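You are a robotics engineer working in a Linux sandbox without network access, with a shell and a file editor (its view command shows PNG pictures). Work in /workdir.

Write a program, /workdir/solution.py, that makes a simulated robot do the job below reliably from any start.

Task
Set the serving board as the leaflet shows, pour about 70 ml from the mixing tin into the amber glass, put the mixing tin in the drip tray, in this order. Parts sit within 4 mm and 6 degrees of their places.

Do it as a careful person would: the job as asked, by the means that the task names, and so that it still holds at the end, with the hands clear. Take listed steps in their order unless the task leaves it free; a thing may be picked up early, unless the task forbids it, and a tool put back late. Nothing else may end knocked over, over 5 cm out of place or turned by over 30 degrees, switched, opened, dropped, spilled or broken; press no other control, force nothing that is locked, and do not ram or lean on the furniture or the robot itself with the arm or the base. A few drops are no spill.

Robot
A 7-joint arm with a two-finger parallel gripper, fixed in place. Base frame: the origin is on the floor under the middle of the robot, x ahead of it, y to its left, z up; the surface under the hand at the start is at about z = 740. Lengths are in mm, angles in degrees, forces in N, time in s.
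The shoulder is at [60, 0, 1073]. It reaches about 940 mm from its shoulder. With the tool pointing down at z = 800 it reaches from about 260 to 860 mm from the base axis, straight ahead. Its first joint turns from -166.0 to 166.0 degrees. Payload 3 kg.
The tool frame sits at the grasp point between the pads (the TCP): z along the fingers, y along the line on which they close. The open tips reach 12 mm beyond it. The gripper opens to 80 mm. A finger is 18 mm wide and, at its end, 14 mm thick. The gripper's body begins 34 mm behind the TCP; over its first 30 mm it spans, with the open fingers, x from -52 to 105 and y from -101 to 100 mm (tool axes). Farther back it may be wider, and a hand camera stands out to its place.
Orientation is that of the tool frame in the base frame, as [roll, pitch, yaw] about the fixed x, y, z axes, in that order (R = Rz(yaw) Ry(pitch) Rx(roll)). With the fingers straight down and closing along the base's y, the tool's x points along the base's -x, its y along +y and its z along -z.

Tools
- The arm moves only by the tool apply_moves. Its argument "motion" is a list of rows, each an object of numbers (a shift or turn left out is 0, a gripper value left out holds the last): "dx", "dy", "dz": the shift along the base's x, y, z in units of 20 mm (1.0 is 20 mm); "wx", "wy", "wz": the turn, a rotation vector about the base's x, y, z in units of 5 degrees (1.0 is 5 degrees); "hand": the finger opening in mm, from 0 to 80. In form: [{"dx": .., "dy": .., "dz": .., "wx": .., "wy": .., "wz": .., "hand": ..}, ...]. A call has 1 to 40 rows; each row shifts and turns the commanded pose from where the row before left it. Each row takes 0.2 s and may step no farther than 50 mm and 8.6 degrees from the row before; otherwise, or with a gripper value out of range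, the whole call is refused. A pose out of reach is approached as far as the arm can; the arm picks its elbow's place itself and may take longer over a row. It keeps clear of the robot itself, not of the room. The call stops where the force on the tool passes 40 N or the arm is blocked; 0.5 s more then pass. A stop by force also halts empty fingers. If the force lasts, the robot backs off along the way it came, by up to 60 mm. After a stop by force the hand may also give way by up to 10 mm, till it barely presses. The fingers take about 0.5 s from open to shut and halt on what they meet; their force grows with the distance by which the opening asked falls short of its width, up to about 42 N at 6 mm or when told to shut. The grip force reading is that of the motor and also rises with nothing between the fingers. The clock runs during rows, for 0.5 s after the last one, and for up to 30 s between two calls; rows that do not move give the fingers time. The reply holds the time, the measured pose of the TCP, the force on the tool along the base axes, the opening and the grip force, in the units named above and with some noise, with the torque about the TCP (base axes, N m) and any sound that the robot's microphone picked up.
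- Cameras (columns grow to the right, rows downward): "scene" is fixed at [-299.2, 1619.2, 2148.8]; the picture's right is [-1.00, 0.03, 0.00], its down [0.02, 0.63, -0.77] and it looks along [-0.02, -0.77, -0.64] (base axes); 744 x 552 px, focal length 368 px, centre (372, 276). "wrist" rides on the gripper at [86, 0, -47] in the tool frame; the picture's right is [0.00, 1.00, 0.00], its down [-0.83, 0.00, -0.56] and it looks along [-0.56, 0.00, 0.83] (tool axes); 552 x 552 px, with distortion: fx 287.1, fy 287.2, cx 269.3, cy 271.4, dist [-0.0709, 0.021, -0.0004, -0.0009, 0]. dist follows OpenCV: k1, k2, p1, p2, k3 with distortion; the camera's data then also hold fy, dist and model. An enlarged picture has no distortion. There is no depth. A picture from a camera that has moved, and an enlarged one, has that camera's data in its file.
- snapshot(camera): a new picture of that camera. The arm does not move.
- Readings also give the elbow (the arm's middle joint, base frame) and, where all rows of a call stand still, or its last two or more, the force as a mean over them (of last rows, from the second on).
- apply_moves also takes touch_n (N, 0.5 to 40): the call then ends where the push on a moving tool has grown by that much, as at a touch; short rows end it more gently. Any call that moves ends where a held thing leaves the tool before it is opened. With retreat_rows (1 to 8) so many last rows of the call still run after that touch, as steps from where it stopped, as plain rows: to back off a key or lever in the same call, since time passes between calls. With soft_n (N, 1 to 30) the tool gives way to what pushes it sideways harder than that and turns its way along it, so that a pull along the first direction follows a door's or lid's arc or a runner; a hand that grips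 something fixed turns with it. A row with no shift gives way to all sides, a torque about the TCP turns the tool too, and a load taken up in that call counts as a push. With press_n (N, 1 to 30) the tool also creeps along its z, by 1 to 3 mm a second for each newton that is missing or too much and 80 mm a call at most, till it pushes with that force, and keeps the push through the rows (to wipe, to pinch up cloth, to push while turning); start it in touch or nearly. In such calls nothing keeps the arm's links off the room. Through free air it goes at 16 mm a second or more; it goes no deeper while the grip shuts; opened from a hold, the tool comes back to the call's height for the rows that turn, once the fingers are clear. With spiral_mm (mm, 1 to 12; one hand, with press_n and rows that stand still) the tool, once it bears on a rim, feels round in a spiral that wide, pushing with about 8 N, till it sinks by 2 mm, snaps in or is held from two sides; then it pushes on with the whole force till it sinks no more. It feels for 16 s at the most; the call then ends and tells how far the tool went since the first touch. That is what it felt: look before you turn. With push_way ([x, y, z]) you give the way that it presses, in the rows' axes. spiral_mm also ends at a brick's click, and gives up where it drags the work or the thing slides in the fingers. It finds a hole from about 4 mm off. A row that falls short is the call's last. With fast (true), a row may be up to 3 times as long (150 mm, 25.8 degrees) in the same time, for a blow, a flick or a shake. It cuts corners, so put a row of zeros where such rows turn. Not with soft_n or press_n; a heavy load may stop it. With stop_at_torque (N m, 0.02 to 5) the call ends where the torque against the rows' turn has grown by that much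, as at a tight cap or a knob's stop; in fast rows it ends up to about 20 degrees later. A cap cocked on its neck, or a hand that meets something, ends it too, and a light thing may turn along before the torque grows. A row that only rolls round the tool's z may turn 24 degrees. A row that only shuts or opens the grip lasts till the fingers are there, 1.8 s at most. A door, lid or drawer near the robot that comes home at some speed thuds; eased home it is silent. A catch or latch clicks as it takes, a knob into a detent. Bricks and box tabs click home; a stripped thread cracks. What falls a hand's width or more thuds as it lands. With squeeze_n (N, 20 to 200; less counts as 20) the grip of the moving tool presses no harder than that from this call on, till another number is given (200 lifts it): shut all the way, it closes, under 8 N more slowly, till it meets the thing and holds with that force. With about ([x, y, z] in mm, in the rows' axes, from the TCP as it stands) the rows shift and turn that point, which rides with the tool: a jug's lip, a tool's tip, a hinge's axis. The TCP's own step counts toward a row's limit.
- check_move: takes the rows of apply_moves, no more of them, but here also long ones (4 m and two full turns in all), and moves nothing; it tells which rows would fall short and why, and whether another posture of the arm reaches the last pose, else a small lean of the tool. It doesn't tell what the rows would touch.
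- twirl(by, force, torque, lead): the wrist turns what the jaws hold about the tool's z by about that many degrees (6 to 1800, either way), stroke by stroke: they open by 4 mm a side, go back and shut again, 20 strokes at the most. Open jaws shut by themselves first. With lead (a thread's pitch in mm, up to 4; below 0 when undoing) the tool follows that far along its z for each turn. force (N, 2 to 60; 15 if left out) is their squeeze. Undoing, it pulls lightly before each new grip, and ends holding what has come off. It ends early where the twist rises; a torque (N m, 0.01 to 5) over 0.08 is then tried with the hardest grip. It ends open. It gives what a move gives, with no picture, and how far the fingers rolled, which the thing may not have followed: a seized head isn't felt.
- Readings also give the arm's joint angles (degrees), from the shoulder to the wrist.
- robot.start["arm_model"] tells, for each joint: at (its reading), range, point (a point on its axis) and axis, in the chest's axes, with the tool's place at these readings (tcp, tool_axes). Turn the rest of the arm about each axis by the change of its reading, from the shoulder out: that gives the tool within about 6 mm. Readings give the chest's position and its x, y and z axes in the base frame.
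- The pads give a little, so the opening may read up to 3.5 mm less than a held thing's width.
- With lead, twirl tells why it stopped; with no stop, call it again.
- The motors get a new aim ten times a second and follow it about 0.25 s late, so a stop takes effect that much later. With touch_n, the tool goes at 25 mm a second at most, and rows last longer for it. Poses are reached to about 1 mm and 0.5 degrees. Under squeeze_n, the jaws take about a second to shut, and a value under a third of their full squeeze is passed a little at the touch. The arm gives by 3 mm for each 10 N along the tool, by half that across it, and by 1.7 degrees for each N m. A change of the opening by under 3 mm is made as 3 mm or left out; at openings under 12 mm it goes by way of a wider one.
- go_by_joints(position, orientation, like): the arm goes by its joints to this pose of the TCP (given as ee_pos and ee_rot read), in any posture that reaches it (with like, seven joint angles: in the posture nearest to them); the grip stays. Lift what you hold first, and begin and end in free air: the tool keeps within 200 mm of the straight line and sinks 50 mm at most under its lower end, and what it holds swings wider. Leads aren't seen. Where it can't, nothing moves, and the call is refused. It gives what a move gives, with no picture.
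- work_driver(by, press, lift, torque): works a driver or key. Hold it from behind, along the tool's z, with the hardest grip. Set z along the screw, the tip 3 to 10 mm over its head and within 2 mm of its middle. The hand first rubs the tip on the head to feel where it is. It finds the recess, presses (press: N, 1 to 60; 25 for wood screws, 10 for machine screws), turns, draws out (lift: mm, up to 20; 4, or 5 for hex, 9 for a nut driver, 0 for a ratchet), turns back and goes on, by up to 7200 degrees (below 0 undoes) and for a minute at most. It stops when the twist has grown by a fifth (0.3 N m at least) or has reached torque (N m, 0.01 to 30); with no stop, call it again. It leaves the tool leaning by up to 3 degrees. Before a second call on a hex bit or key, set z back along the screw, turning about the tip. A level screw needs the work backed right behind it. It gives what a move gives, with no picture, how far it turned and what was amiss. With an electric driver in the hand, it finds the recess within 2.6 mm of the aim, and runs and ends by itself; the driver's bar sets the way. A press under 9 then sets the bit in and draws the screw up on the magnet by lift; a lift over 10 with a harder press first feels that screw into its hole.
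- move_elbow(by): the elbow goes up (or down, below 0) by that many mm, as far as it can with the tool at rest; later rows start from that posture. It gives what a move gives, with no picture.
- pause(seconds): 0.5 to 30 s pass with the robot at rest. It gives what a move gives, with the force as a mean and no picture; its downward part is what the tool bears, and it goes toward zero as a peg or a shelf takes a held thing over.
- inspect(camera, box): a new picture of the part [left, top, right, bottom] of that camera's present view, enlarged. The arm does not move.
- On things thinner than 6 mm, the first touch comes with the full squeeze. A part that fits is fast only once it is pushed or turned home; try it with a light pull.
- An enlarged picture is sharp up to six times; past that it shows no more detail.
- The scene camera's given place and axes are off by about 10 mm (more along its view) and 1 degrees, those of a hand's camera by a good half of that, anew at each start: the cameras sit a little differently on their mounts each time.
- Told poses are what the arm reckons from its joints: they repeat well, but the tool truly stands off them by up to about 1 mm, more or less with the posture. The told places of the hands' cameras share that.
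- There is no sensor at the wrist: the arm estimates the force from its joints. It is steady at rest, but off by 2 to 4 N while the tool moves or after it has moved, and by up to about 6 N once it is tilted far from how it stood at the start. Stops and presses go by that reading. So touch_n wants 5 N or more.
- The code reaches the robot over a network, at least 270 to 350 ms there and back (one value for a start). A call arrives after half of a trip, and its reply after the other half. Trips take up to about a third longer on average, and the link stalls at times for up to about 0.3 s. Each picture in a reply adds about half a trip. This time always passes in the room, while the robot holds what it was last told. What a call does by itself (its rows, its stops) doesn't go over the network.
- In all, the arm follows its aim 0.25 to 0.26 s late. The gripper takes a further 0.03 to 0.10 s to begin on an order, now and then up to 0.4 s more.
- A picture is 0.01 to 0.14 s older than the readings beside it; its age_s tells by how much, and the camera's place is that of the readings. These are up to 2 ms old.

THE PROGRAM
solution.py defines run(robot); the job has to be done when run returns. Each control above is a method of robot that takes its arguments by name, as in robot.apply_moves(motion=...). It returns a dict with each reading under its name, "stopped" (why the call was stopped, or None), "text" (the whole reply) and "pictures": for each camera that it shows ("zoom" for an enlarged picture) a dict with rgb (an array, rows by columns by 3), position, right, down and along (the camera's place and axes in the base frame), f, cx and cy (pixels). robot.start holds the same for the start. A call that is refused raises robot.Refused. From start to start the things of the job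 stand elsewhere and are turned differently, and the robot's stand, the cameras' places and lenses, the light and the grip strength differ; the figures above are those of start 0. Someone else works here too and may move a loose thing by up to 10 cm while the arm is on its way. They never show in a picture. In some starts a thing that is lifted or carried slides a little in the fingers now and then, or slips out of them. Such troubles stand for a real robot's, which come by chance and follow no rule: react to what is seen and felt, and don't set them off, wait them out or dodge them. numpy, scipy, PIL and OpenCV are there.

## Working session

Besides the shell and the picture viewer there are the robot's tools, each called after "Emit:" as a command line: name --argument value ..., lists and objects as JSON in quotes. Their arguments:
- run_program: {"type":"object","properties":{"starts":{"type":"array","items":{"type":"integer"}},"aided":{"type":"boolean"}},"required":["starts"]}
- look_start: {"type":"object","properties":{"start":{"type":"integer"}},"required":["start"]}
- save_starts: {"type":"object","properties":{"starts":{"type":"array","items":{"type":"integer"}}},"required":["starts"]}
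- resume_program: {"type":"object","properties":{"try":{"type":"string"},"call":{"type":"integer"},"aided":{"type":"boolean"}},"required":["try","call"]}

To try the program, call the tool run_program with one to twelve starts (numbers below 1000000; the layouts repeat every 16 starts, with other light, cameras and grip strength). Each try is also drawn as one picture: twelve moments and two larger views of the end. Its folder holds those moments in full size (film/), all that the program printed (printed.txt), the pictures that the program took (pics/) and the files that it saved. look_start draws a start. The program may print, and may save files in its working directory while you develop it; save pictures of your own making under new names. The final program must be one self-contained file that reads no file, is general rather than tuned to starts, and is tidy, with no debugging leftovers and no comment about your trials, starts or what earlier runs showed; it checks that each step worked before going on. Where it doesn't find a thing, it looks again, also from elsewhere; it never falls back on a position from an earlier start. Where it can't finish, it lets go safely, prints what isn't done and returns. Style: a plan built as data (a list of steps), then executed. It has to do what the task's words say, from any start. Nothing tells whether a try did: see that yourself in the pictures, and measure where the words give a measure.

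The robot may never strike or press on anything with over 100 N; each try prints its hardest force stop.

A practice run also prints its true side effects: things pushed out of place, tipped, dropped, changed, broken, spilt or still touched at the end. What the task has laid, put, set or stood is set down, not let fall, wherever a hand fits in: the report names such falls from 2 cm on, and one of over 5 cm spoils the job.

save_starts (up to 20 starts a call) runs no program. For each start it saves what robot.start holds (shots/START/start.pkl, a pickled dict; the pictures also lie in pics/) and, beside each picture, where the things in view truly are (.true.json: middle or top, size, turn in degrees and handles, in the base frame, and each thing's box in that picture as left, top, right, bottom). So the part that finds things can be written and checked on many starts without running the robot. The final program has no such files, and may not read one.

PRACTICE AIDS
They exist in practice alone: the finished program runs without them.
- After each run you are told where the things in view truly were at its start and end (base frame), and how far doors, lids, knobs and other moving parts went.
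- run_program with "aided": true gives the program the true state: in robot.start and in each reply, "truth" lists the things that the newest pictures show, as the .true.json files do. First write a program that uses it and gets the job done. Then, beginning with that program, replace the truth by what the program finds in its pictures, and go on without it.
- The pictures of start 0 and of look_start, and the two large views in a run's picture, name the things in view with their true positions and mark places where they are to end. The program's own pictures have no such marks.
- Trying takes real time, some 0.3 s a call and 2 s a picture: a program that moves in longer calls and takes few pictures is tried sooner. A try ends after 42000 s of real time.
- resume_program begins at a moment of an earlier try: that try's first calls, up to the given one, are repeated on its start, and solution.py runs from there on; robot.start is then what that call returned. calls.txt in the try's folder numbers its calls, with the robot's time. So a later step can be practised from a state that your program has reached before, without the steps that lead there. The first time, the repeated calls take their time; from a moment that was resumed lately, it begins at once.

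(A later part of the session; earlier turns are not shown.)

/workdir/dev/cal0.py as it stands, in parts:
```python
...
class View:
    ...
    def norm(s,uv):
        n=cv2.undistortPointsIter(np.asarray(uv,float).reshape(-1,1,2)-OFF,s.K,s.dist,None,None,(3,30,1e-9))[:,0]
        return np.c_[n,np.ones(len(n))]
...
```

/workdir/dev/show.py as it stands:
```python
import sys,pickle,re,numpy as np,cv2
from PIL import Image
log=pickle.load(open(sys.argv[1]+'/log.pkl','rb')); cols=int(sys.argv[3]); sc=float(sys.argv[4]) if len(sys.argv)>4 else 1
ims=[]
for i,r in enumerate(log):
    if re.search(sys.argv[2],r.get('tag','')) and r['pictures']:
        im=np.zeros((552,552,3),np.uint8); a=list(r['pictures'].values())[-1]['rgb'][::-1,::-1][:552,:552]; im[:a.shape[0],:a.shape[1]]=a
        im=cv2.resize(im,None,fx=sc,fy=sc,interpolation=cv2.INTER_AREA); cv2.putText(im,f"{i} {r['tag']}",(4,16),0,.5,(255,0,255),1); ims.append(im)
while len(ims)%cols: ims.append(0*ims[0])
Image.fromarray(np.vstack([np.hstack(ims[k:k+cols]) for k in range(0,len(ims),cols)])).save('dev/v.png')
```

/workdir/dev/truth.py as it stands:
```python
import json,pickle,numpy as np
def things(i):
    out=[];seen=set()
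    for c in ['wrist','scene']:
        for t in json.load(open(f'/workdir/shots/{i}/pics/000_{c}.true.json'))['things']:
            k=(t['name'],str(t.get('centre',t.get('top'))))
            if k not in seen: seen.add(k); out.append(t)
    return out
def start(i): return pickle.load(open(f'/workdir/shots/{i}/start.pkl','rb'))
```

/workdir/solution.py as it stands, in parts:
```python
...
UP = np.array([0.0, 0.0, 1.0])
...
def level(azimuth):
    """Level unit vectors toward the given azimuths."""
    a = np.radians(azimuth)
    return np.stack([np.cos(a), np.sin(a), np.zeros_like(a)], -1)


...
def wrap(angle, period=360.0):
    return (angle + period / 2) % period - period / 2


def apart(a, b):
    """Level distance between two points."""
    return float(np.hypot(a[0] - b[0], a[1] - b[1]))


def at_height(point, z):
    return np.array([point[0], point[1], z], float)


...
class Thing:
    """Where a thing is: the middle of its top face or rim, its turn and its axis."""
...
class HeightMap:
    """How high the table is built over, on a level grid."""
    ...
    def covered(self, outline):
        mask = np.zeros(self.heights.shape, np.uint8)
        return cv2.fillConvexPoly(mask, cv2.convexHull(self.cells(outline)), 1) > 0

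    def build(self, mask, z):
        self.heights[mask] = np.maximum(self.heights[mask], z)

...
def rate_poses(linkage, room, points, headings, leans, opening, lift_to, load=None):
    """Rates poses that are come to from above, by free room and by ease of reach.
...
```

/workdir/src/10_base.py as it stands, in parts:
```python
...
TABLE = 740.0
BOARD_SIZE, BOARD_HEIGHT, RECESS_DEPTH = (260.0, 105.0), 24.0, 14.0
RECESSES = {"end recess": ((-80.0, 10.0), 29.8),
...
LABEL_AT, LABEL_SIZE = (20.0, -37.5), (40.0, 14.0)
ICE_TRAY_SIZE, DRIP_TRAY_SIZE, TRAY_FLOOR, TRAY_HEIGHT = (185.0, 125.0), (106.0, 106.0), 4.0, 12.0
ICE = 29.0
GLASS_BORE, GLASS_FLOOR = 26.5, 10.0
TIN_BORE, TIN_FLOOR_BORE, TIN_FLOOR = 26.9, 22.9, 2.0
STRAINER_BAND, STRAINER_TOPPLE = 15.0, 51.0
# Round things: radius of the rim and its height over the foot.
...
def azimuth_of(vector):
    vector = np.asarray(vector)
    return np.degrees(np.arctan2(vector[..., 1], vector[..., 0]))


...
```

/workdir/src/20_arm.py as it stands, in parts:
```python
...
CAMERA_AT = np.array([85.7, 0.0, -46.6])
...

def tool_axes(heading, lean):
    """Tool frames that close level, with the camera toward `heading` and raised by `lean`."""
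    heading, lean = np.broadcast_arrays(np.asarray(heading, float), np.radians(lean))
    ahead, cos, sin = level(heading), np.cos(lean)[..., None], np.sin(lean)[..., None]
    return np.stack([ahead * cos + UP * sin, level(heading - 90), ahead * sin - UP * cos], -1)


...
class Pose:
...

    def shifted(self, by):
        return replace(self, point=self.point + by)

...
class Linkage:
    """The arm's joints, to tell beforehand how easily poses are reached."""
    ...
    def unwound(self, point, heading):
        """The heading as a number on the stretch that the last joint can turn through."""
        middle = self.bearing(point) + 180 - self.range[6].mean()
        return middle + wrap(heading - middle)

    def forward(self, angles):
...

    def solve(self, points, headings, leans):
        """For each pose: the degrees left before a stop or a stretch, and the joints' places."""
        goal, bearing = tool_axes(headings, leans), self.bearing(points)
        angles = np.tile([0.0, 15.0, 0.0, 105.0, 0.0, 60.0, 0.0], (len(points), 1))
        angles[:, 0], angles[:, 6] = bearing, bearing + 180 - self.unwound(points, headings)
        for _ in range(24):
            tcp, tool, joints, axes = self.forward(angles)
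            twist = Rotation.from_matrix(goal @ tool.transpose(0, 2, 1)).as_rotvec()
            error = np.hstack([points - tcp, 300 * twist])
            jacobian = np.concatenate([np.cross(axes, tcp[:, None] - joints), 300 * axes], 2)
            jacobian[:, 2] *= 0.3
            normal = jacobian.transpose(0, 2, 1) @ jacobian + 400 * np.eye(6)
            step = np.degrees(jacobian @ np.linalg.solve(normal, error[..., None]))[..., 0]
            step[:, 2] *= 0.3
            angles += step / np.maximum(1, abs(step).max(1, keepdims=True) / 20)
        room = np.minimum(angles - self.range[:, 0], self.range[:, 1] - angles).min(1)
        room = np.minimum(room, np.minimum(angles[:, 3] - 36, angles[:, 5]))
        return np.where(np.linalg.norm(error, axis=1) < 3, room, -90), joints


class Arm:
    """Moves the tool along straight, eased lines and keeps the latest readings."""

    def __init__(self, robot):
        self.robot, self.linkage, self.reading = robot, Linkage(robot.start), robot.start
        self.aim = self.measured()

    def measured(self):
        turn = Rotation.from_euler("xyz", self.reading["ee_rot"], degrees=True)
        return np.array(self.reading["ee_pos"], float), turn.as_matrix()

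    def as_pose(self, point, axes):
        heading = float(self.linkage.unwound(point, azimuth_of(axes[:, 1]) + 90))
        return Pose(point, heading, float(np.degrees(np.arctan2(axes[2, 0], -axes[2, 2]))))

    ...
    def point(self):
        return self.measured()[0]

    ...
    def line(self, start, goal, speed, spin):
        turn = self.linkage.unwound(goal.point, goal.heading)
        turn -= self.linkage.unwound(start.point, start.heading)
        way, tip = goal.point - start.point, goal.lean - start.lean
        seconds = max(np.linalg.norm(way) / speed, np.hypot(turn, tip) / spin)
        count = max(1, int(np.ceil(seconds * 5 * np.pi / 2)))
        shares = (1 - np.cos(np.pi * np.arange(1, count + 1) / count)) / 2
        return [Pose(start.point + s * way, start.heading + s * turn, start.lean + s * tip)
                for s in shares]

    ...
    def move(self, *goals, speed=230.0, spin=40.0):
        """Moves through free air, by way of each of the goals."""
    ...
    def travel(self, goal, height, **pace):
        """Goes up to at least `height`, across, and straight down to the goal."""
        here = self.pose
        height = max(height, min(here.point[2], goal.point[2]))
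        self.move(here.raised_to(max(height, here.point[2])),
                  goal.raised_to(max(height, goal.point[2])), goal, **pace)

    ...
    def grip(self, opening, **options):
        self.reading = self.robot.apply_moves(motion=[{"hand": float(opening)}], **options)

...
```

View /workdir/dev/v.png

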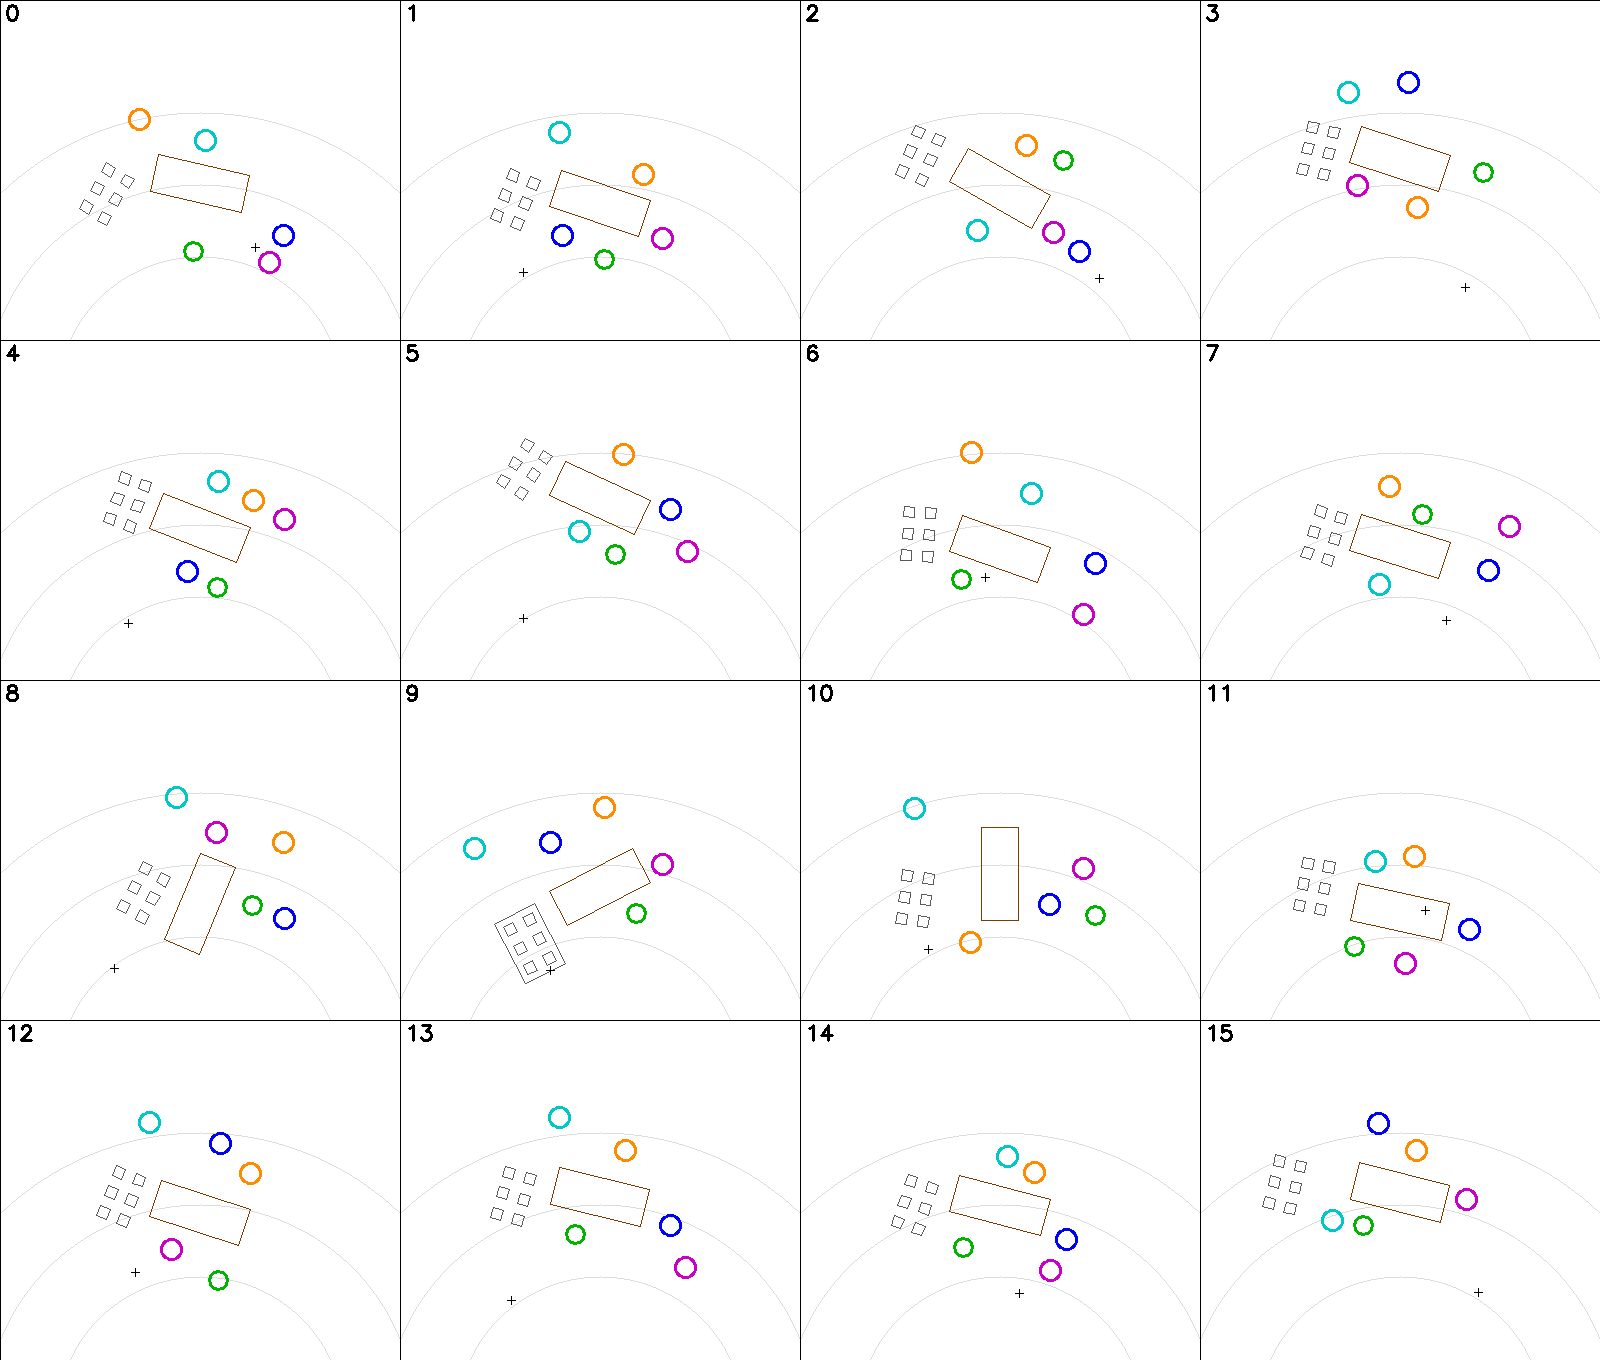

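```bash
cd /workdir; python - <<'E'
import re
s=open('src/10_base.py').read()
s=s.replace("(260.0, 105.0), 24.0, 14.0","(260.0, 105.0), 24.0, 12.0").replace("(106.0, 106.0)","(110.0, 110.0)").replace("26.5, 10.0","26.5, 12.0").replace("15.0, 51.0","14.5, 51.0")
open('src/10_base.py','w').write(s)
s=open('src/20_arm.py').read()
a=s.index("def tool_axes"); b=s.index("    def shifted")
s=s[:a]+'''def tool_axes(heading, lean, roll=0.0):
    """Tool frames. From pointing down with the camera toward `heading`, the tool leans that way
    by `lean`, and then rolls about the heading."""
    angles = np.stack(np.broadcast_arrays(heading, roll, np.negative(lean)), -1)
    turns = Rotation.from_euler("ZXY", angles.reshape(-1, 3), degrees=True).as_matrix()
    return turns.reshape(angles.shape + (3,)) * [1, -1, -1]


@dataclass
class Pose:
    point: np.ndarray
    heading: float
    lean: float
    roll: float = 0.0

    @property
    def axes(self):
        return tool_axes(self.heading, self.lean, self.roll)

'''+s[b:]
a=s.index("    def solve"); b=s.index("class Arm")
s=s[:a]+'''    def solve(self, points, headings, leans, rolls=0.0):
        """For each pose: the degrees left before a stop or a stretch, and the joints' places."""
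        bearing = self.bearing(points)
        angles = np.tile([0.0, 15.0, 0.0, 105.0, 0.0, 60.0, 0.0], (len(points), 1))
        angles[:, 0], angles[:, 6] = bearing, bearing + 180 - self.unwound(points, headings)
        for count in range(-3, 27):
            goal = tool_axes(headings, leans * np.clip(count / 10, 0, 1),
                             rolls * np.clip(count / 5 - 2, 0, 1))
            tcp, tool, joints, axes = self.forward(angles)
            twist = Rotation.from_matrix(goal @ tool.transpose(0, 2, 1)).as_rotvec()
            error = np.hstack([points - tcp, 300 * twist])
            jacobian = np.concatenate([np.cross(axes, tcp[:, None] - joints), 300 * axes], 2)
            jacobian[:, 2] *= 0.3
            normal = jacobian.transpose(0, 2, 1) @ jacobian + 400 * np.eye(6)
            step = np.degrees(jacobian @ np.linalg.solve(normal, error[..., None]))[..., 0]
            step[:, 2] *= 0.3
            angles += step / np.maximum(1, abs(step).max(1, keepdims=True) / 20)
        self.angles = angles
        room = np.minimum(angles - self.range[:, 0], self.range[:, 1] - angles).min(1)
        room = np.minimum(room, np.minimum(angles[:, 3] - 36, angles[:, 5]))
        return np.where(np.linalg.norm(error, axis=1) < 3, room, -90), joints


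'''+s[b:]
s=s.replace('''        heading = float(self.linkage.unwound(point, azimuth_of(axes[:, 1]) + 90))
        return Pose(point, heading, float(np.degrees(np.arctan2(axes[2, 0], -axes[2, 2]))))''','''        heading, roll, lean = Rotation.from_matrix(axes * [1, -1, -1]).as_euler("ZXY", True)
        return Pose(point, heading, -lean, roll)''')
s=s.replace('''        way, tip = goal.point - start.point, goal.lean - start.lean
        seconds = max(np.linalg.norm(way) / speed, np.hypot(turn, tip) / spin)''','''        way, tip, roll = goal.point - start.point, goal.lean - start.lean, goal.roll - start.roll
        seconds = max(np.linalg.norm(way) / speed, np.linalg.norm([turn, tip, roll]) / spin)''')
s=s.replace('''start.heading + s * turn, start.lean + s * tip)
                for s in shares]''','''start.heading + s * turn, start.lean + s * tip,
                     start.roll + s * roll) for s in shares]''')
open('src/20_arm.py','w').write(s)
E
cat > dev/lib.py <<'E'
import glob,sys,pickle,time
for f in sorted(glob.glob('/workdir/src/*.py')): exec(compile(open(f).read(),f,'exec'))
import truth
from PIL import Image
np.set_printoptions(precision=1,suppress=True,linewidth=220)
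E
python - <<'E'
import sys; sys.path.insert(0,'dev')
from lib import *
K=Linkage(truth.start(1)); print(tool_axes(30,20).round(2))
for z,roll in ((810,0),(1010,0),(945,85),(945,-85)):
  print('z',z,'roll',roll)
  for r in (400,500,600,700,800):
    hs=np.array([20,40,60,75,90,110,130,-130,-110,-90,-75,-60,-40,-20.]); P=np.tile([60+r,0,z],(len(hs),1)).astype(float)
    e,j=K.solve(P,hs,np.full(len(hs),75.),roll)
    print(r,' '.join(f'{h:.0f}:{x:.0f}' for h,x in zip(hs,e)))
    if r==600: 
        for k in (2,4,9,11,12): print('    ',hs[k],K.angles[k].round(0),j[k,4].round(0),j[k,3].round(0))
E
```

```text
[[ 0.8  0.5  0.3]
 [ 0.5 -0.9  0.2]
 [ 0.3 -0.  -0.9]]
z 810 roll 0
400 20:-73 40:-152 60:26 75:34 90:41 110:52 130:57 -130:57 -110:52 -90:41 -75:34 -60:26 -40:18 -20:-74
500 20:-52 40:-145 60:41 75:49 90:58 110:52 130:45 -130:45 -110:52 -90:58 -75:49 -60:41 -40:33 -20:-50
600 20:-64 40:-138 60:58 75:53 90:48 110:38 130:7 -130:7 -110:38 -90:48 -75:53 -60:58 -40:46 -20:-41
     60.0 [-26.  41.  10. 116.  92.  65.  24.] [ 539. -137.  941.] [ 309. -103. 1257.]
     90.0 [-24.  51.   7.  95.  63.  84.  34.] [ 611. -181.  934.] [ 337. -111. 1206.]
     -90.0 [ 24.  51.  -7.  95. -63.  84. -34.] [611. 181. 934.] [ 337.  111. 1206.]
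     -60.0 [ 26.  41. -10. 116. -92.  65. -24.] [539. 137. 941.] [ 309.  103. 1257.]
     -40.0 [  26.   37.  -14.  124. -118.   57.  -13.] [511.  99. 946.] [ 298.   94. 1276.]
700 20:-151 40:-129 60:47 75:41 90:29 110:-90 130:-90 -130:-90 -110:-90 -90:29 -75:41 -60:47 -40:49 -20:20
800 20:-141 40:-115 60:29 75:2 90:-90 110:-90 130:-90 -130:-90 -110:-90 -90:-90 -75:2 -60:29 -40:39 -20:27
z 1010 roll 0
400 20:-132 40:-117 60:16 75:25 90:34 110:47 130:59 -130:59 -110:47 -90:34 -75:25 -60:16 -40:7 -20:4
500 20:-129 40:-117 60:32 75:41 90:51 110:67 130:56 -130:56 -110:67 -90:51 -75:41 -60:32 -40:24 -20:21
600 20:-127 40:-114 60:50 75:59 90:66 110:47 130:20 -130:20 -110:47 -90:66 -75:59 -60:50 -40:41 -20:22
     60.0 [-17.  14.   1. 124.  90.  69.  43.] [ 516. -129. 1125.] [ 212.  -44. 1359.]
     90.0 [-20.  28.   1. 102.  66.  94.  46.] [ 597. -184. 1123.] [ 270.  -74. 1311.]
     -90.0 [ 20.  28.  -1. 102. -66.  94. -46.] [ 597.  184. 1123.] [ 270.   74. 1311.]
     -60.0 [ 17.  14.  -1. 124. -90.  69. -43.] [ 516.  129. 1126.] [ 212.   44. 1359.]
     -40.0 [  11.    8.   -1.  133. -113.   53.  -37.] [ 486.   76. 1131.] [ 183.   23. 1375.]
700 20:-124 40:-108 60:66 75:56 90:40 110:-10 130:-90 -130:-90 -110:-10 -90:40 -75:56 -60:66 -40:49 -20:25
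800 20:-117 40:-98 60:41 75:22 90:-90 110:-90 130:-90 -130:-90 -110:-90 -90:-90 -75:22 -60:41 -40:43 -20:24
z 945 roll 85
400 20:-54 40:-49 60:14 75:12 90:12 110:14 130:19 -130:55 -110:42 -90:29 -75:20 -60:11 -40:2 -20:-6
500 20:-51 40:-44 60:7 75:4 90:3 110:4 130:8 -130:59 -110:59 -90:44 -75:35 -60:26 -40:19 -20:-8
600 20:-47 40:-38 60:-1 75:-5 90:-8 110:-13 130:-90 -130:34 -110:55 -90:63 -75:52 -60:44 -40:22 -20:-8
     60.0 [-23.  34.   3. 111.  84.  91. 120.] [ 558. -185. 1022.] [ 287.  -92. 1290.]
     90.0 [-21.  50.   2.  83.  63. 113. 127.] [ 656. -214. 1015.] [ 336. -103. 1214.]
     -90.0 [ 24.  34.  -4. 111. -84.  91.  50.] [ 558.  185. 1022.] [ 286.   93. 1289.]
     -60.0 [  18.   22.   -3.  130. -115.   75.   61.] [ 490.  120. 1030.] [ 248.   58. 1333.]
     -40.0 [  12.   18.   -3.  137. -142.   68.   71.] [ 465.   67. 1035.] [ 232.   33. 1349.]
700 20:-43 40:-31 60:-11 75:-17 90:-29 110:-90 130:-90 -130:-90 -110:27 -90:52 -75:59 -60:49 -40:22 -20:-8
800 20:-37 40:-20 60:-26 75:-90 90:-90 110:-90 130:-90 -130:-90 -110:-90 -90:-39 -75:38 -60:50 -40:26 -20:-6
z 945 roll -85
400 20:-235 40:-228 60:11 75:20 90:29 110:42 130:55 -130:52 -110:61 -90:48 -75:39 -60:29 -40:17 -20:6
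500 20:-234 40:-225 60:26 75:35 90:44 110:59 130:59 -130:36 -110:54 -90:63 -75:55 -60:44 -40:32 -20:22
600 20:-234 40:-222 60:44 75:52 90:63 110:55 130:34 -130:-90 -110:18 -90:47 -75:58 -60:63 -40:49 -20:36
     60.0 [-18.  22.   3. 130. 115.  75. -61.] [ 490. -120. 1030.] [ 248.  -58. 1333.]
     90.0 [-24.  34.   4. 111.  83.  91. -50.] [ 558. -185. 1022.] [ 286.  -93. 1289.]
     -90.0 [  21.   50.   -2.   83.  -63.  113. -127.] [ 656.  214. 1015.] [ 336.  103. 1214.]
     -60.0 [  23.   34.   -3.  111.  -84.   91. -120.] [ 558.  185. 1022.] [ 287.   92. 1290.]
     -40.0 [  22.   26.   -4.  125. -104.   79. -113.] [ 508.  144. 1027.] [ 259.   73. 1322.]
700 20:-235 40:-219 60:49 75:59 90:52 110:27 130:-90 -130:-90 -110:-90 -90:0 -75:35 -60:52 -40:61 -20:38
800 20:-235 40:-213 60:50 75:38 90:-39 110:-90 130:-90 -130:-90 -110:-90 -90:-90 -75:-90 -60:17 -40:43 -20:44
```

```bash
cd /workdir
sed -i '/self.angles = angles/d' src/20_arm.py
cat > dev/collect.py <<'E'
import pickle,time
NAMES={'serving board':'board','garnish lime':'lime','cone strainer':'strainer'}
def run(robot):
    arm=Arm(robot); K=arm.linkage; log=[{**robot.start,'tag':'start'}]; T={}; ice=[]
    def upd(r):
        I=[t for t in r['truth'] if t['name']=='ice block']
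        for t in r['truth']:
            if 'centre' in t and t['name']!='ice block': T[NAMES.get(t['name'],t['name'])]=t
        if len(I)>=len(ice): ice[:]=I
    upd(robot.start)
    def snap(tag,P=None,size=130):
        if P is None: r=robot.snapshot(camera='wrist')
        else:
            p,R=arm.measured(); C=R@np.array([[0,1,0],[-.8268,0,-.5625],[-.5625,0,.8268]]).T; d=(P-p-R@CAMERA_AT)@C
            w=min(270,287*size/2/d[2]); u=np.clip(269+287*d[:2]/d[2],w,552-w)
            r=robot.inspect(camera='wrist',box=[int(u[0]-w),int(u[1]-w),int(u[0]+w),int(u[1]+w)])
        log.append({**arm.reading,**r,'tag':tag}); upd(r)
    def top(n): t=T[n]; return np.array(t['centre'])+[0,0,t['size'][2]/2]
    def room(*skip):
        H=HeightMap(T['board']['centre'])
        for n,t in T.items():
            if n in skip or 'centre' not in t: continue
            th=Thing(t['centre'],t['yaw']); a,b=t['size'][0]/2,t['size'][1]/2
            o=th.top+a*level(np.arange(0,360,20.)) if a==b or n=='strainer' else th.point([[a,b],[-a,b],[-a,-b],[a,-b]])
            if n=='leaflet': o=th.point([[a,b],[-a,b],[-a,-30],[a,-30]])
            H.build(H.covered(o),t['foot_top_z'][1])
        return H
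    def eye(e,h,l): return Pose(e-tool_axes(h,l)@CAMERA_AT,h,l)
    try:
        b0=K.bearing(arm.point)
        for da in (0,40,-40):
            arm.move(Pose(at_height(K.shoulder+400*level(b0+da),1230),b0+da+180,5.)); snap('sweep')
        B=np.array(T['board']['centre']); az=K.bearing(B); C=at_height(K.shoulder+min(620,apart(B,K.shoulder))*level(az),1200)
        for out,left,da,lean in [(40,230,90,10),(-150,240,125,15),(-180,0,180,5),(-20,0,180,34),(-150,-240,235,15),(40,-230,270,10),(110,0,350,30)]:
            p=eye(C+out*level(az)+left*level(az+90),az+da,lean)
            try: arm.move(p)
            except Trouble as e: print('survey',out,left,e)
            snap('survey')
        items=[(n,top(n),None,20) for n in ('soda glass','amber glass','mixing tin','lime','strainer')]+[('ice',np.array(t['centre'])+UP*14.5,t['yaw'],13) for t in (ice[0],ice[3],ice[5])]
        for n,P,yaw,depth in items:
            hs=np.arange(0,360,15.) if yaw is None else yaw+np.arange(0,360,90.); leans=np.arange(-30,41,10.)[:,None]; op=80 if yaw is None else 46
            r=rate_poses(K,room(n),P-UP*min(depth,8),hs,leans,op,1040)-.08*abs(leans)-.002*abs(wrap(hs-K.bearing(P)-180))
            i,j=np.unravel_index(r.argmax(),r.shape); a=Pose(P,hs[j],leans[i,0]); print(n,r.max().round(),a.lean,round(wrap(a.heading-K.bearing(P))))
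            if abs(arm.opening-op)>3: arm.grip(op)
            try:
                arm.travel(a.shifted(UP*115),1000); snap(n+' wide'); snap(n+' far',P-UP*10,140)
                if r.max()>0: arm.move(a.shifted(UP*32)); snap(n+' near',P-UP*10,110)
            except Trouble as e: print(n,e)
    finally: pickle.dump(log,open('log.pkl','wb'))
E
cat src/*.py dev/collect.py > solution.py; python -c "import solution"; python - <<'E'
import pickle
for t in pickle.load(open('/workdir/runs/006_start1/log.pkl','rb'))[2]['truth']: print(t)
E
```

```text
{'name': 'serving board', 'centre': [294.0, 494.0, 752.0], 'size': [260.0, 105.0, 24.0], 'yaw': -44.0, 'tilt': 0, 'foot_top_z': [740.0, 764.0]}
{'name': 'amber glass', 'centre': [437.0, 513.0, 810.0], 'size': [58.0, 58.0, 140.0], 'yaw': 166.0, 'tilt': 0, 'foot_top_z': [740.0, 880.0]}
{'name': 'soda glass', 'centre': [277.0, 720.0, 810.0], 'size': [58.0, 58.0, 140.0], 'yaw': -124.0, 'tilt': 0, 'foot_top_z': [740.0, 880.0]}
{'name': 'ice block', 'centre': [21.0, 585.0, 758.0], 'size': [29.0, 29.0, 29.0], 'yaw': -47.0, 'tilt': 0, 'foot_top_z': [744.0, 773.0]}
{'name': 'ice block', 'centre': [62.0, 541.0, 758.0], 'size': [29.0, 29.0, 29.0], 'yaw': -47.0, 'tilt': 0, 'foot_top_z': [744.0, 773.0]}
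{'name': 'ice block', 'centre': [65.0, 626.0, 758.0], 'size': [29.0, 29.0, 29.0], 'yaw': -47.0, 'tilt': 0, 'foot_top_z': [744.0, 773.0]}
{'name': 'ice block', 'centre': [106.0, 582.0, 758.0], 'size': [29.0, 29.0, 29.0], 'yaw': -47.0, 'tilt': 0, 'foot_top_z': [744.0, 773.0]}
{'name': 'ice block', 'centre': [109.0, 667.0, 758.0], 'size': [29.0, 29.0, 29.0], 'yaw': -47.0, 'tilt': 0, 'foot_top_z': [744.0, 773.0]}
{'name': 'ice block', 'centre': [150.0, 623.0, 758.0], 'size': [29.0, 29.0, 29.0], 'yaw': -47.0, 'tilt': 0, 'foot_top_z': [744.0, 773.0]}
{'name': 'cone strainer', 'centre': [409.0, 332.0, 762.0], 'size': [59.0, 58.0, 45.0], 'yaw': 112.0, 'tilt': 0, 'foot_top_z': [740.0, 785.0]}
{'name': 'garnish lime', 'centre': [239.0, 346.0, 752.0], 'size': [52.0, 52.0, 23.0], 'yaw': -57.0, 'tilt': 0, 'foot_top_z': [740.0, 763.0]}
{'name': 'mixing tin', 'centre': [161.0, 459.0, 803.0], 'size': [56.0, 56.0, 125.0], 'yaw': -100.0, 'tilt': 0, 'foot_top_z': [740.0, 865.0]}
{'name': 'serve drips', 'top': [538.0, 378.0, 744.0], 'size': [102.0, 102.0], 'yaw': -46.0}
{'name': 'ice tray', 'centre': [86.0, 604.0, 744.0], 'size': [125.0, 185.0, 9.0], 'yaw': -47.0, 'tilt': 0, 'foot_top_z': [740.0, 749.0]}
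```

Emit:
run_program --starts '[0,2,3,7]' --aided true

```text
start 0: the program ran to its end; ended at 109 s after 61 calls; force stops 0; side effects: none; picture: runs/009_start0/film.png
truly, at the start (base frame, mm): serving board middle [634.0, 179.0, 752.0], turned -86.0 degrees; amber glass middle [755.0, 392.0, 810.0], turned -177.0 degrees; soda glass middle [752.0, 201.0, 810.0], turned -73.0 degrees; ice block middle [478.0, 461.0, 758.0], turned -104.0 degrees; ice block middle [463.0, 403.0, 758.0], turned -104.0 degrees; ice block middle [536.0, 447.0, 758.0], turned -104.0 degrees; ice block middle [522.0, 389.0, 758.0], turned -104.0 degrees; ice block middle [594.0, 433.0, 758.0], turned -104.0 degrees; ice block middle [580.0, 374.0, 758.0], turned -104.0 degrees; cone strainer middle [482.0, -71.0, 758.0], turned 7.0 degrees; garnish lime middle [449.0, 139.0, 752.0], turned 168.0 degrees; mixing tin middle [564.0, -85.0, 803.0], turned 4.0 degrees; serve drips top [797.0, 37.0, 744.0], turned 173.0 degrees
truly, at the end (base frame, mm): serving board middle [634.0, 179.0, 752.0], turned -86.0 degrees; amber glass middle [755.0, 392.0, 810.0], turned -177.0 degrees; soda glass middle [752.0, 201.0, 810.0], turned -73.0 degrees; ice block middle [478.0, 461.0, 758.0], turned -104.0 degrees; ice block middle [463.0, 403.0, 758.0], turned -104.0 degrees; ice block middle [536.0, 447.0, 758.0], turned -104.0 degrees; ice block middle [522.0, 389.0, 758.0], turned -104.0 degrees; ice block middle [594.0, 433.0, 758.0], turned -104.0 degrees; ice block middle [580.0, 374.0, 758.0], turned -104.0 degrees; cone strainer middle [482.0, -71.0, 758.0], turned 7.0 degrees; garnish lime middle [449.0, 139.0, 752.0], turned 168.0 degrees; mixing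 tin middle [564.0, -85.0, 803.0], turned 4.0 degrees; ice tray middle [529.0, 418.0, 744.0], turned -104.0 degrees; strainer rest middle [472.0, -7.0, 760.0], turned -67.0 degrees; leaflet middle [973.0, 175.0, 873.0], turned -89.0 degrees
soda glass 20.0 0.0 179
amber glass 17.0 -30.0 136
mixing tin 19.0 10.0 175
lime 15.0 10.0 -155
strainer 6.0 0.0 -35
ice 1.0 0.0 -152
ice 1.0 0.0 -144
ice 1.0 0.0 -140

start 2: the program ran to its end; ended at 107 s after 61 calls; force stops 0; side effects: none; picture: runs/009_start2/film.png
truly, at the start (base frame, mm): serving board middle [214.0, 567.0, 752.0], turned -45.0 degrees; amber glass middle [316.0, 664.0, 810.0], turned 50.0 degrees; soda glass middle [122.0, 471.0, 810.0], turned 77.0 degrees; ice block middle [-36.0, 683.0, 758.0], turned -38.0 degrees; ice block middle [11.0, 647.0, 758.0], turned -38.0 degrees; ice block middle [0.0, 731.0, 758.0], turned -38.0 degrees; ice block middle [48.0, 694.0, 758.0], turned -38.0 degrees; ice block middle [37.0, 778.0, 758.0], turned -38.0 degrees; ice block middle [84.0, 742.0, 758.0], turned -38.0 degrees; cone strainer middle [325.0, 411.0, 762.0], turned -140.0 degrees; garnish lime middle [403.0, 595.0, 752.0], turned 105.0 degrees; mixing tin middle [382.0, 341.0, 803.0], turned -48.0 degrees; serve drips top [431.0, 443.0, 744.0], turned 46.0 degrees
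truly, at the end (base frame, mm): serving board middle [214.0, 567.0, 752.0], turned -45.0 degrees; soda glass middle [122.0, 471.0, 810.0], turned 77.0 degrees; ice block middle [-36.0, 683.0, 758.0], turned -38.0 degrees; ice block middle [11.0, 647.0, 758.0], turned -38.0 degrees; ice block middle [0.0, 731.0, 758.0], turned -38.0 degrees; ice block middle [48.0, 694.0, 758.0], turned -38.0 degrees; ice block middle [37.0, 778.0, 758.0], turned -38.0 degrees; ice block middle [84.0, 742.0, 758.0], turned -38.0 degrees; cone strainer middle [325.0, 411.0, 762.0], turned -140.0 degrees; mixing tin middle [382.0, 341.0, 803.0], turned -48.0 degrees; serve drips top [431.0, 443.0, 744.0], turned 46.0 degrees; ice tray middle [24.0, 712.0, 744.0], turned -38.0 degrees; leaflet middle [451.0, 801.0, 873.0], turned -40.0 degrees; strainer rest middle [276.0, 346.0, 760.0], turned -45.0 degrees
soda glass 19.0 10.0 -173
amber glass 20.0 0.0 -174
mixing tin 19.0 10.0 178
lime 16.0 -10.0 -75
strainer 11.0 0.0 -147
ice 1.0 0.0 -136
ice 1.0 0.0 141
ice 1.0 0.0 144

start 3: the program ran to its end; ended at 109 s after 57 calls; force stops 0; side effects: none; picture: runs/009_start3/film.png
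truly, at the start (base frame, mm): serving board middle [349.0, 604.0, 752.0], turned -44.0 degrees; amber glass middle [336.0, 462.0, 810.0], turned -72.0 degrees; soda glass middle [301.0, 833.0, 810.0], turned -91.0 degrees; ice block middle [93.0, 694.0, 758.0], turned -39.0 degrees; ice block middle [140.0, 656.0, 758.0], turned -39.0 degrees; ice block middle [131.0, 741.0, 758.0], turned -39.0 degrees; ice block middle [178.0, 703.0, 758.0], turned -39.0 degrees; ice block middle [168.0, 787.0, 758.0], turned -39.0 degrees; ice block middle [215.0, 750.0, 758.0], turned -39.0 degrees; cone strainer middle [211.0, 588.0, 762.0], turned 72.0 degrees; garnish lime middle [542.0, 471.0, 752.0], turned -154.0 degrees; mixing tin middle [461.0, 785.0, 803.0], turned -14.0 degrees; serve drips top [565.0, 628.0, 744.0], turned -66.0 degrees
truly, at the end (base frame, mm): serving board middle [349.0, 604.0, 752.0], turned -44.0 degrees; amber glass middle [336.0, 462.0, 810.0], turned -72.0 degrees; soda glass middle [301.0, 833.0, 810.0], turned -91.0 degrees; ice block middle [93.0, 694.0, 758.0], turned -39.0 degrees; ice block middle [140.0, 656.0, 758.0], turned -39.0 degrees; ice block middle [131.0, 741.0, 758.0], turned -39.0 degrees; ice block middle [178.0, 703.0, 758.0], turned -39.0 degrees; ice block middle [168.0, 787.0, 758.0], turned -39.0 degrees; ice block middle [215.0, 750.0, 758.0], turned -39.0 degrees; cone strainer middle [211.0, 588.0, 762.0], turned 72.0 degrees; garnish lime middle [542.0, 471.0, 752.0], turned -154.0 degrees; mixing tin middle [461.0, 785.0, 803.0], turned -14.0 degrees; serve drips top [565.0, 628.0, 744.0], turned -66.0 degrees; ice tray middle [154.0, 722.0, 744.0], turned -39.0 degrees; drip tray middle [565.0, 628.0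, 746.0], turned -66.0 degrees; leaflet middle [546.0, 947.0, 873.0], turned -42.0 degrees
survey -20 0 a move ended early (the arm fell short)
soda glass -40.0 -30.0 136
amber glass 19.0 10.0 -179
mixing tin 11.0 40.0 -3
lime 16.0 0.0 121
lime a move ended early (the arm fell short)
strainer 15.0 0.0 179
ice 1.0 0.0 144
ice 1.0 0.0 151
ice 1.0 0.0 153

start 7: the program ran to its end; ended at 101 s after 61 calls; force stops 0; side effects: none; picture: runs/009_start7/film.png
truly, at the start (base frame, mm): serving board middle [307.0, 477.0, 752.0], turned -45.0 degrees; amber glass middle [358.0, 640.0, 810.0], turned 65.0 degrees; soda glass middle [209.0, 409.0, 810.0], turned -72.0 degrees; ice block middle [71.0, 580.0, 758.0], turned -45.0 degrees; ice block middle [113.0, 537.0, 758.0], turned -45.0 degrees; ice block middle [113.0, 622.0, 758.0], turned -45.0 degrees; ice block middle [156.0, 580.0, 758.0], turned -45.0 degrees; ice block middle [156.0, 665.0, 758.0], turned -45.0 degrees; ice block middle [198.0, 622.0, 758.0], turned -45.0 degrees; cone strainer middle [604.0, 387.0, 762.0], turned -120.0 degrees; garnish lime middle [402.0, 527.0, 752.0], turned -49.0 degrees; mixing tin middle [495.0, 304.0, 803.0], turned -42.0 degrees; serve drips top [595.0, 419.0, 744.0], turned 140.0 degrees
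truly, at the end (base frame, mm): serving board middle [307.0, 477.0, 752.0], turned -45.0 degrees; amber glass middle [358.0, 640.0, 810.0], turned 65.0 degrees; soda glass middle [209.0, 409.0, 810.0], turned -72.0 degrees; ice block middle [71.0, 580.0, 758.0], turned -45.0 degrees; ice block middle [113.0, 537.0, 758.0], turned -45.0 degrees; ice block middle [113.0, 622.0, 758.0], turned -45.0 degrees; ice block middle [156.0, 580.0, 758.0], turned -45.0 degrees; ice block middle [156.0, 665.0, 758.0], turned -45.0 degrees; ice block middle [198.0, 622.0, 758.0], turned -45.0 degrees; cone strainer middle [604.0, 387.0, 762.0], turned -120.0 degrees; garnish lime middle [402.0, 527.0, 752.0], turned -49.0 degrees; mixing tin middle [495.0, 304.0, 803.0], turned -42.0 degrees; ice tray middle [134.0, 601.0, 744.0], turned -45.0 degrees; leaflet middle [550.0, 739.0, 873.0], turned -48.0 degrees; strainer rest middle [382.0, 240.0, 760.0], turned -45.0 degrees
soda glass 18.0 20.0 -175
amber glass 20.0 0.0 175
mixing tin 19.0 10.0 175
lime 15.0 0.0 -177
strainer 10.0 0.0 145
ice 1.0 0.0 136
ice 1.0 0.0 144
ice 1.0 0.0 148
```

```bash
cd /workdir; ls -la --time-style=full-iso runs/009_start*/log.pkl; python - <<'E'
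import sys; sys.path.insert(0,'dev')
from lib import *
log=pickle.load(open('runs/009_start3/log.pkl','rb')); K=Linkage(log[0])
for r in log:
    p=np.array(r['ee_pos']); R=Rotation.from_euler('xyz',r['ee_rot'],degrees=True).as_matrix(); h,ro,l=Rotation.from_matrix(R*[1,-1,-1]).as_euler('ZXY',True)
    if 'near' in r['tag'] or 'far' in r['tag']: continue
    e,j=K.solve(p[None],np.array([h]),np.array([-l]))
    print(r['tag'],p,round(wrap(h-K.bearing(p))),round(-l),round(ro),np.array(r['joint angles']),r['stopped'],e,(j[0,3]-r['elbow']))
seen={}
for r in log:
    for t in r['truth']: seen[t['name']]=t
for t in seen.values(): print(t)
E
python dev/show.py runs/009_start3 'sweep|survey|start' 4 0.75
```

```text
-rw-r--r-- 1 agent agent 33337781 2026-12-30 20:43:47.152697399 +0000 runs/009_start0/log.pkl
-rw-r--r-- 1 agent agent 33337856 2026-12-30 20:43:46.600697378 +0000 runs/009_start2/log.pkl
-rw-r--r-- 1 agent agent 29669399 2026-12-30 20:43:46.120697361 +0000 runs/009_start3/log.pkl
-rw-r--r-- 1 agent agent 33337844 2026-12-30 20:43:43.056697249 +0000 runs/009_start7/log.pkl
start [ 359.6  203.  1186.5] 146 0 0 [ 29.4 -36.    3.8 135.7   1.9  80.2  31.9] None [38.2] [  8.5 -13.   -0. ]
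sweep [ 391.   224.9 1229.7] 180 5 0 [ 35.8 -24.9  -1.3 119.8  -0.4  90.3   0.7] None [54.2] [-2.4  3.1  0.7]
sweep [ 168.9  384.8 1229.8] 180 5 0 [ 54.1 -26.1  15.6 119.8   6.4  90.7  -6.5] None [54.1] [ 42.1 -14.8   2.4]
sweep [ 458.5  -41.1 1229.9] 180 5 0 [ 18.6 -26.7 -19.  119.7  -7.7  90.8   8. ] None [54.2] [ 2.  55.1  4.5]
survey [ 206.4  661.6 1138.9] 77 10 0 [ 49.5  23.7  32.2  81.   -2.6  76.1 105.2] None [21.] [-40.9   9.2   4.6]
survey [ 116.6  538.8 1133.1] 105 15 0 [ 40.9  -0.3  38.2 109.2  14.7  76.8  65.7] None [53.2] [ 1.4 -0.1  0.4]
survey [ 285.4  469.9 1146. ] 180 5 0 [ 33.8  -4.8  29.5 111.3   2.5  77.7  -1.9] None [62.8] [10.8 -5.2  0.2]
survey [ 334.7  572.1 1115.8] 180 32 0 [ 58.7  54.7  19.4  26.2 -13.7 131.9   4. ] None [-5.9] [-4.3 -2.9 11.4]
survey [ 444.2  382.2 1132.5] -105 15 0 [ 21.3  -0.4  28.3 109.5 -14.5  76.4 -65.8] None [64.7] [ 0.8 -0.1  0.2]
survey [ 482.8  529.8 1139.2] -77 10 0 [ 28.6  23.9  32.7  80.4 -23.2  78.9 -91. ] None [45.] [-36.   23.    4.9]
survey [ 344.5  617.  1116.2] -11 30 0 [  20.5   12.3   47.5  110.8  -26.2   33.2 -151.1] None [30.7] [-40.7  16.1   3.8]
soda glass wide [299.4 832.7 995.4] 136 -30 0 [ 77.2  64.6   1.8  35.1 -26.6  62.   56.6] None [-19.5] [ -0.3   6.7 -58.6]
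amber glass wide [334.7 462.7 995.2] -179 10 0 [ 43.3   8.9  16.8 117.4  -3.2  64.3   1.8] None [56.6] [-10.2   6.8   0.3]
mixing tin wide [459.1 784.9 981.2] -3 40 0 [  41.2   60.5   36.4   61.3  -53.6   30.2 -150.9] None [21.5] [-62.4  31.7  23.1]
strainer wide [211.2 588.2 899.2] 180 0 0 [ 62.8  23.4  13.3 114.4  -7.8  43.1   5.5] None [42.7] [-24.5   6.    1.4]
ice wide [ 92.8 694.2 887.9] 144 0 0 [76.8 38.  12.5 91.9 -9.8 51.  41.8] None [50.6] [-28.9   2.    2.4]
ice wide [177.8 703.6 887.3] 151 0 0 [ 70.7  41.4  12.2  86.1 -10.   53.5  34.8] None [50.3] [-27.6   5.    1.8]
ice wide [215.3 750.6 887.3] 153 0 0 [ 70.7  52.9  12.   65.6 -10.8  62.4  31.9] None [29.7] [-22.3   5.1   2.3]
{'name': 'serving board', 'centre': [349.0, 604.0, 752.0], 'size': [260.0, 105.0, 24.0], 'yaw': -44.0, 'tilt': 0, 'foot_top_z': [740.0, 764.0]}
{'name': 'amber glass', 'centre': [336.0, 462.0, 810.0], 'size': [58.0, 58.0, 140.0], 'yaw': -72.0, 'tilt': 0, 'foot_top_z': [740.0, 880.0]}
{'name': 'soda glass', 'centre': [301.0, 833.0, 810.0], 'size': [58.0, 58.0, 140.0], 'yaw': -91.0, 'tilt': 0, 'foot_top_z': [740.0, 880.0]}
{'name': 'ice block', 'centre': [215.0, 750.0, 758.0], 'size': [29.0, 29.0, 29.0], 'yaw': -39.0, 'tilt': 0, 'foot_top_z': [744.0, 773.0]}
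{'name': 'cone strainer', 'centre': [211.0, 588.0, 762.0], 'size': [59.0, 58.0, 45.0], 'yaw': 72.0, 'tilt': 0, 'foot_top_z': [740.0, 785.0]}
{'name': 'garnish lime', 'centre': [542.0, 471.0, 752.0], 'size': [52.0, 52.0, 23.0], 'yaw': -154.0, 'tilt': 0, 'foot_top_z': [740.0, 763.0]}
{'name': 'mixing tin', 'centre': [461.0, 785.0, 803.0], 'size': [56.0, 56.0, 125.0], 'yaw': -14.0, 'tilt': 0, 'foot_top_z': [740.0, 865.0]}
{'name': 'serve drips', 'top': [565.0, 628.0, 744.0], 'size': [102.0, 102.0], 'yaw': -66.0}
{'name': 'ice tray', 'centre': [154.0, 722.0, 744.0], 'size': [125.0, 185.0, 9.0], 'yaw': -39.0, 'tilt': 0, 'foot_top_z': [740.0, 749.0]}
{'name': 'strainer rest', 'centre': [417.0, 417.0, 760.0], 'size': [66.0, 66.0, 40.0], 'yaw': -45.0, 'tilt': 0, 'foot_top_z': [740.0, 780.0]}
{'name': 'drip tray', 'centre': [565.0, 628.0, 746.0], 'size': [110.0, 110.0, 12.0], 'yaw': -66.0, 'tilt': 0, 'foot_top_z': [740.0, 752.0]}
{'name': 'whiskey stones box', 'centre': [523.0, 304.0, 753.0], 'size': [48.0, 70.0, 27.0], 'yaw': -45.0, 'tilt': 0, 'foot_top_z': [740.0, 767.0]}
{'name': 'bitters box', 'centre': [601.0, 382.0, 756.0], 'size': [32.0, 78.0, 32.0], 'yaw': -45.0, 'tilt': 0, 'foot_top_z': [740.0, 772.0]}
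{'name': 'shipping label', 'centre': [727.0, 444.0, 815.0], 'size': [76.0, 100.0, 0.0], 'yaw': -45.0, 'tilt': 0, 'foot_top_z': [814.0, 816.0]}
{'name': 'leaflet', 'centre': [546.0, 947.0, 873.0], 'size': [420.0, 193.0, 265.0], 'yaw': -42.0, 'tilt': 0, 'foot_top_z': [740.0, 1005.0]}
```

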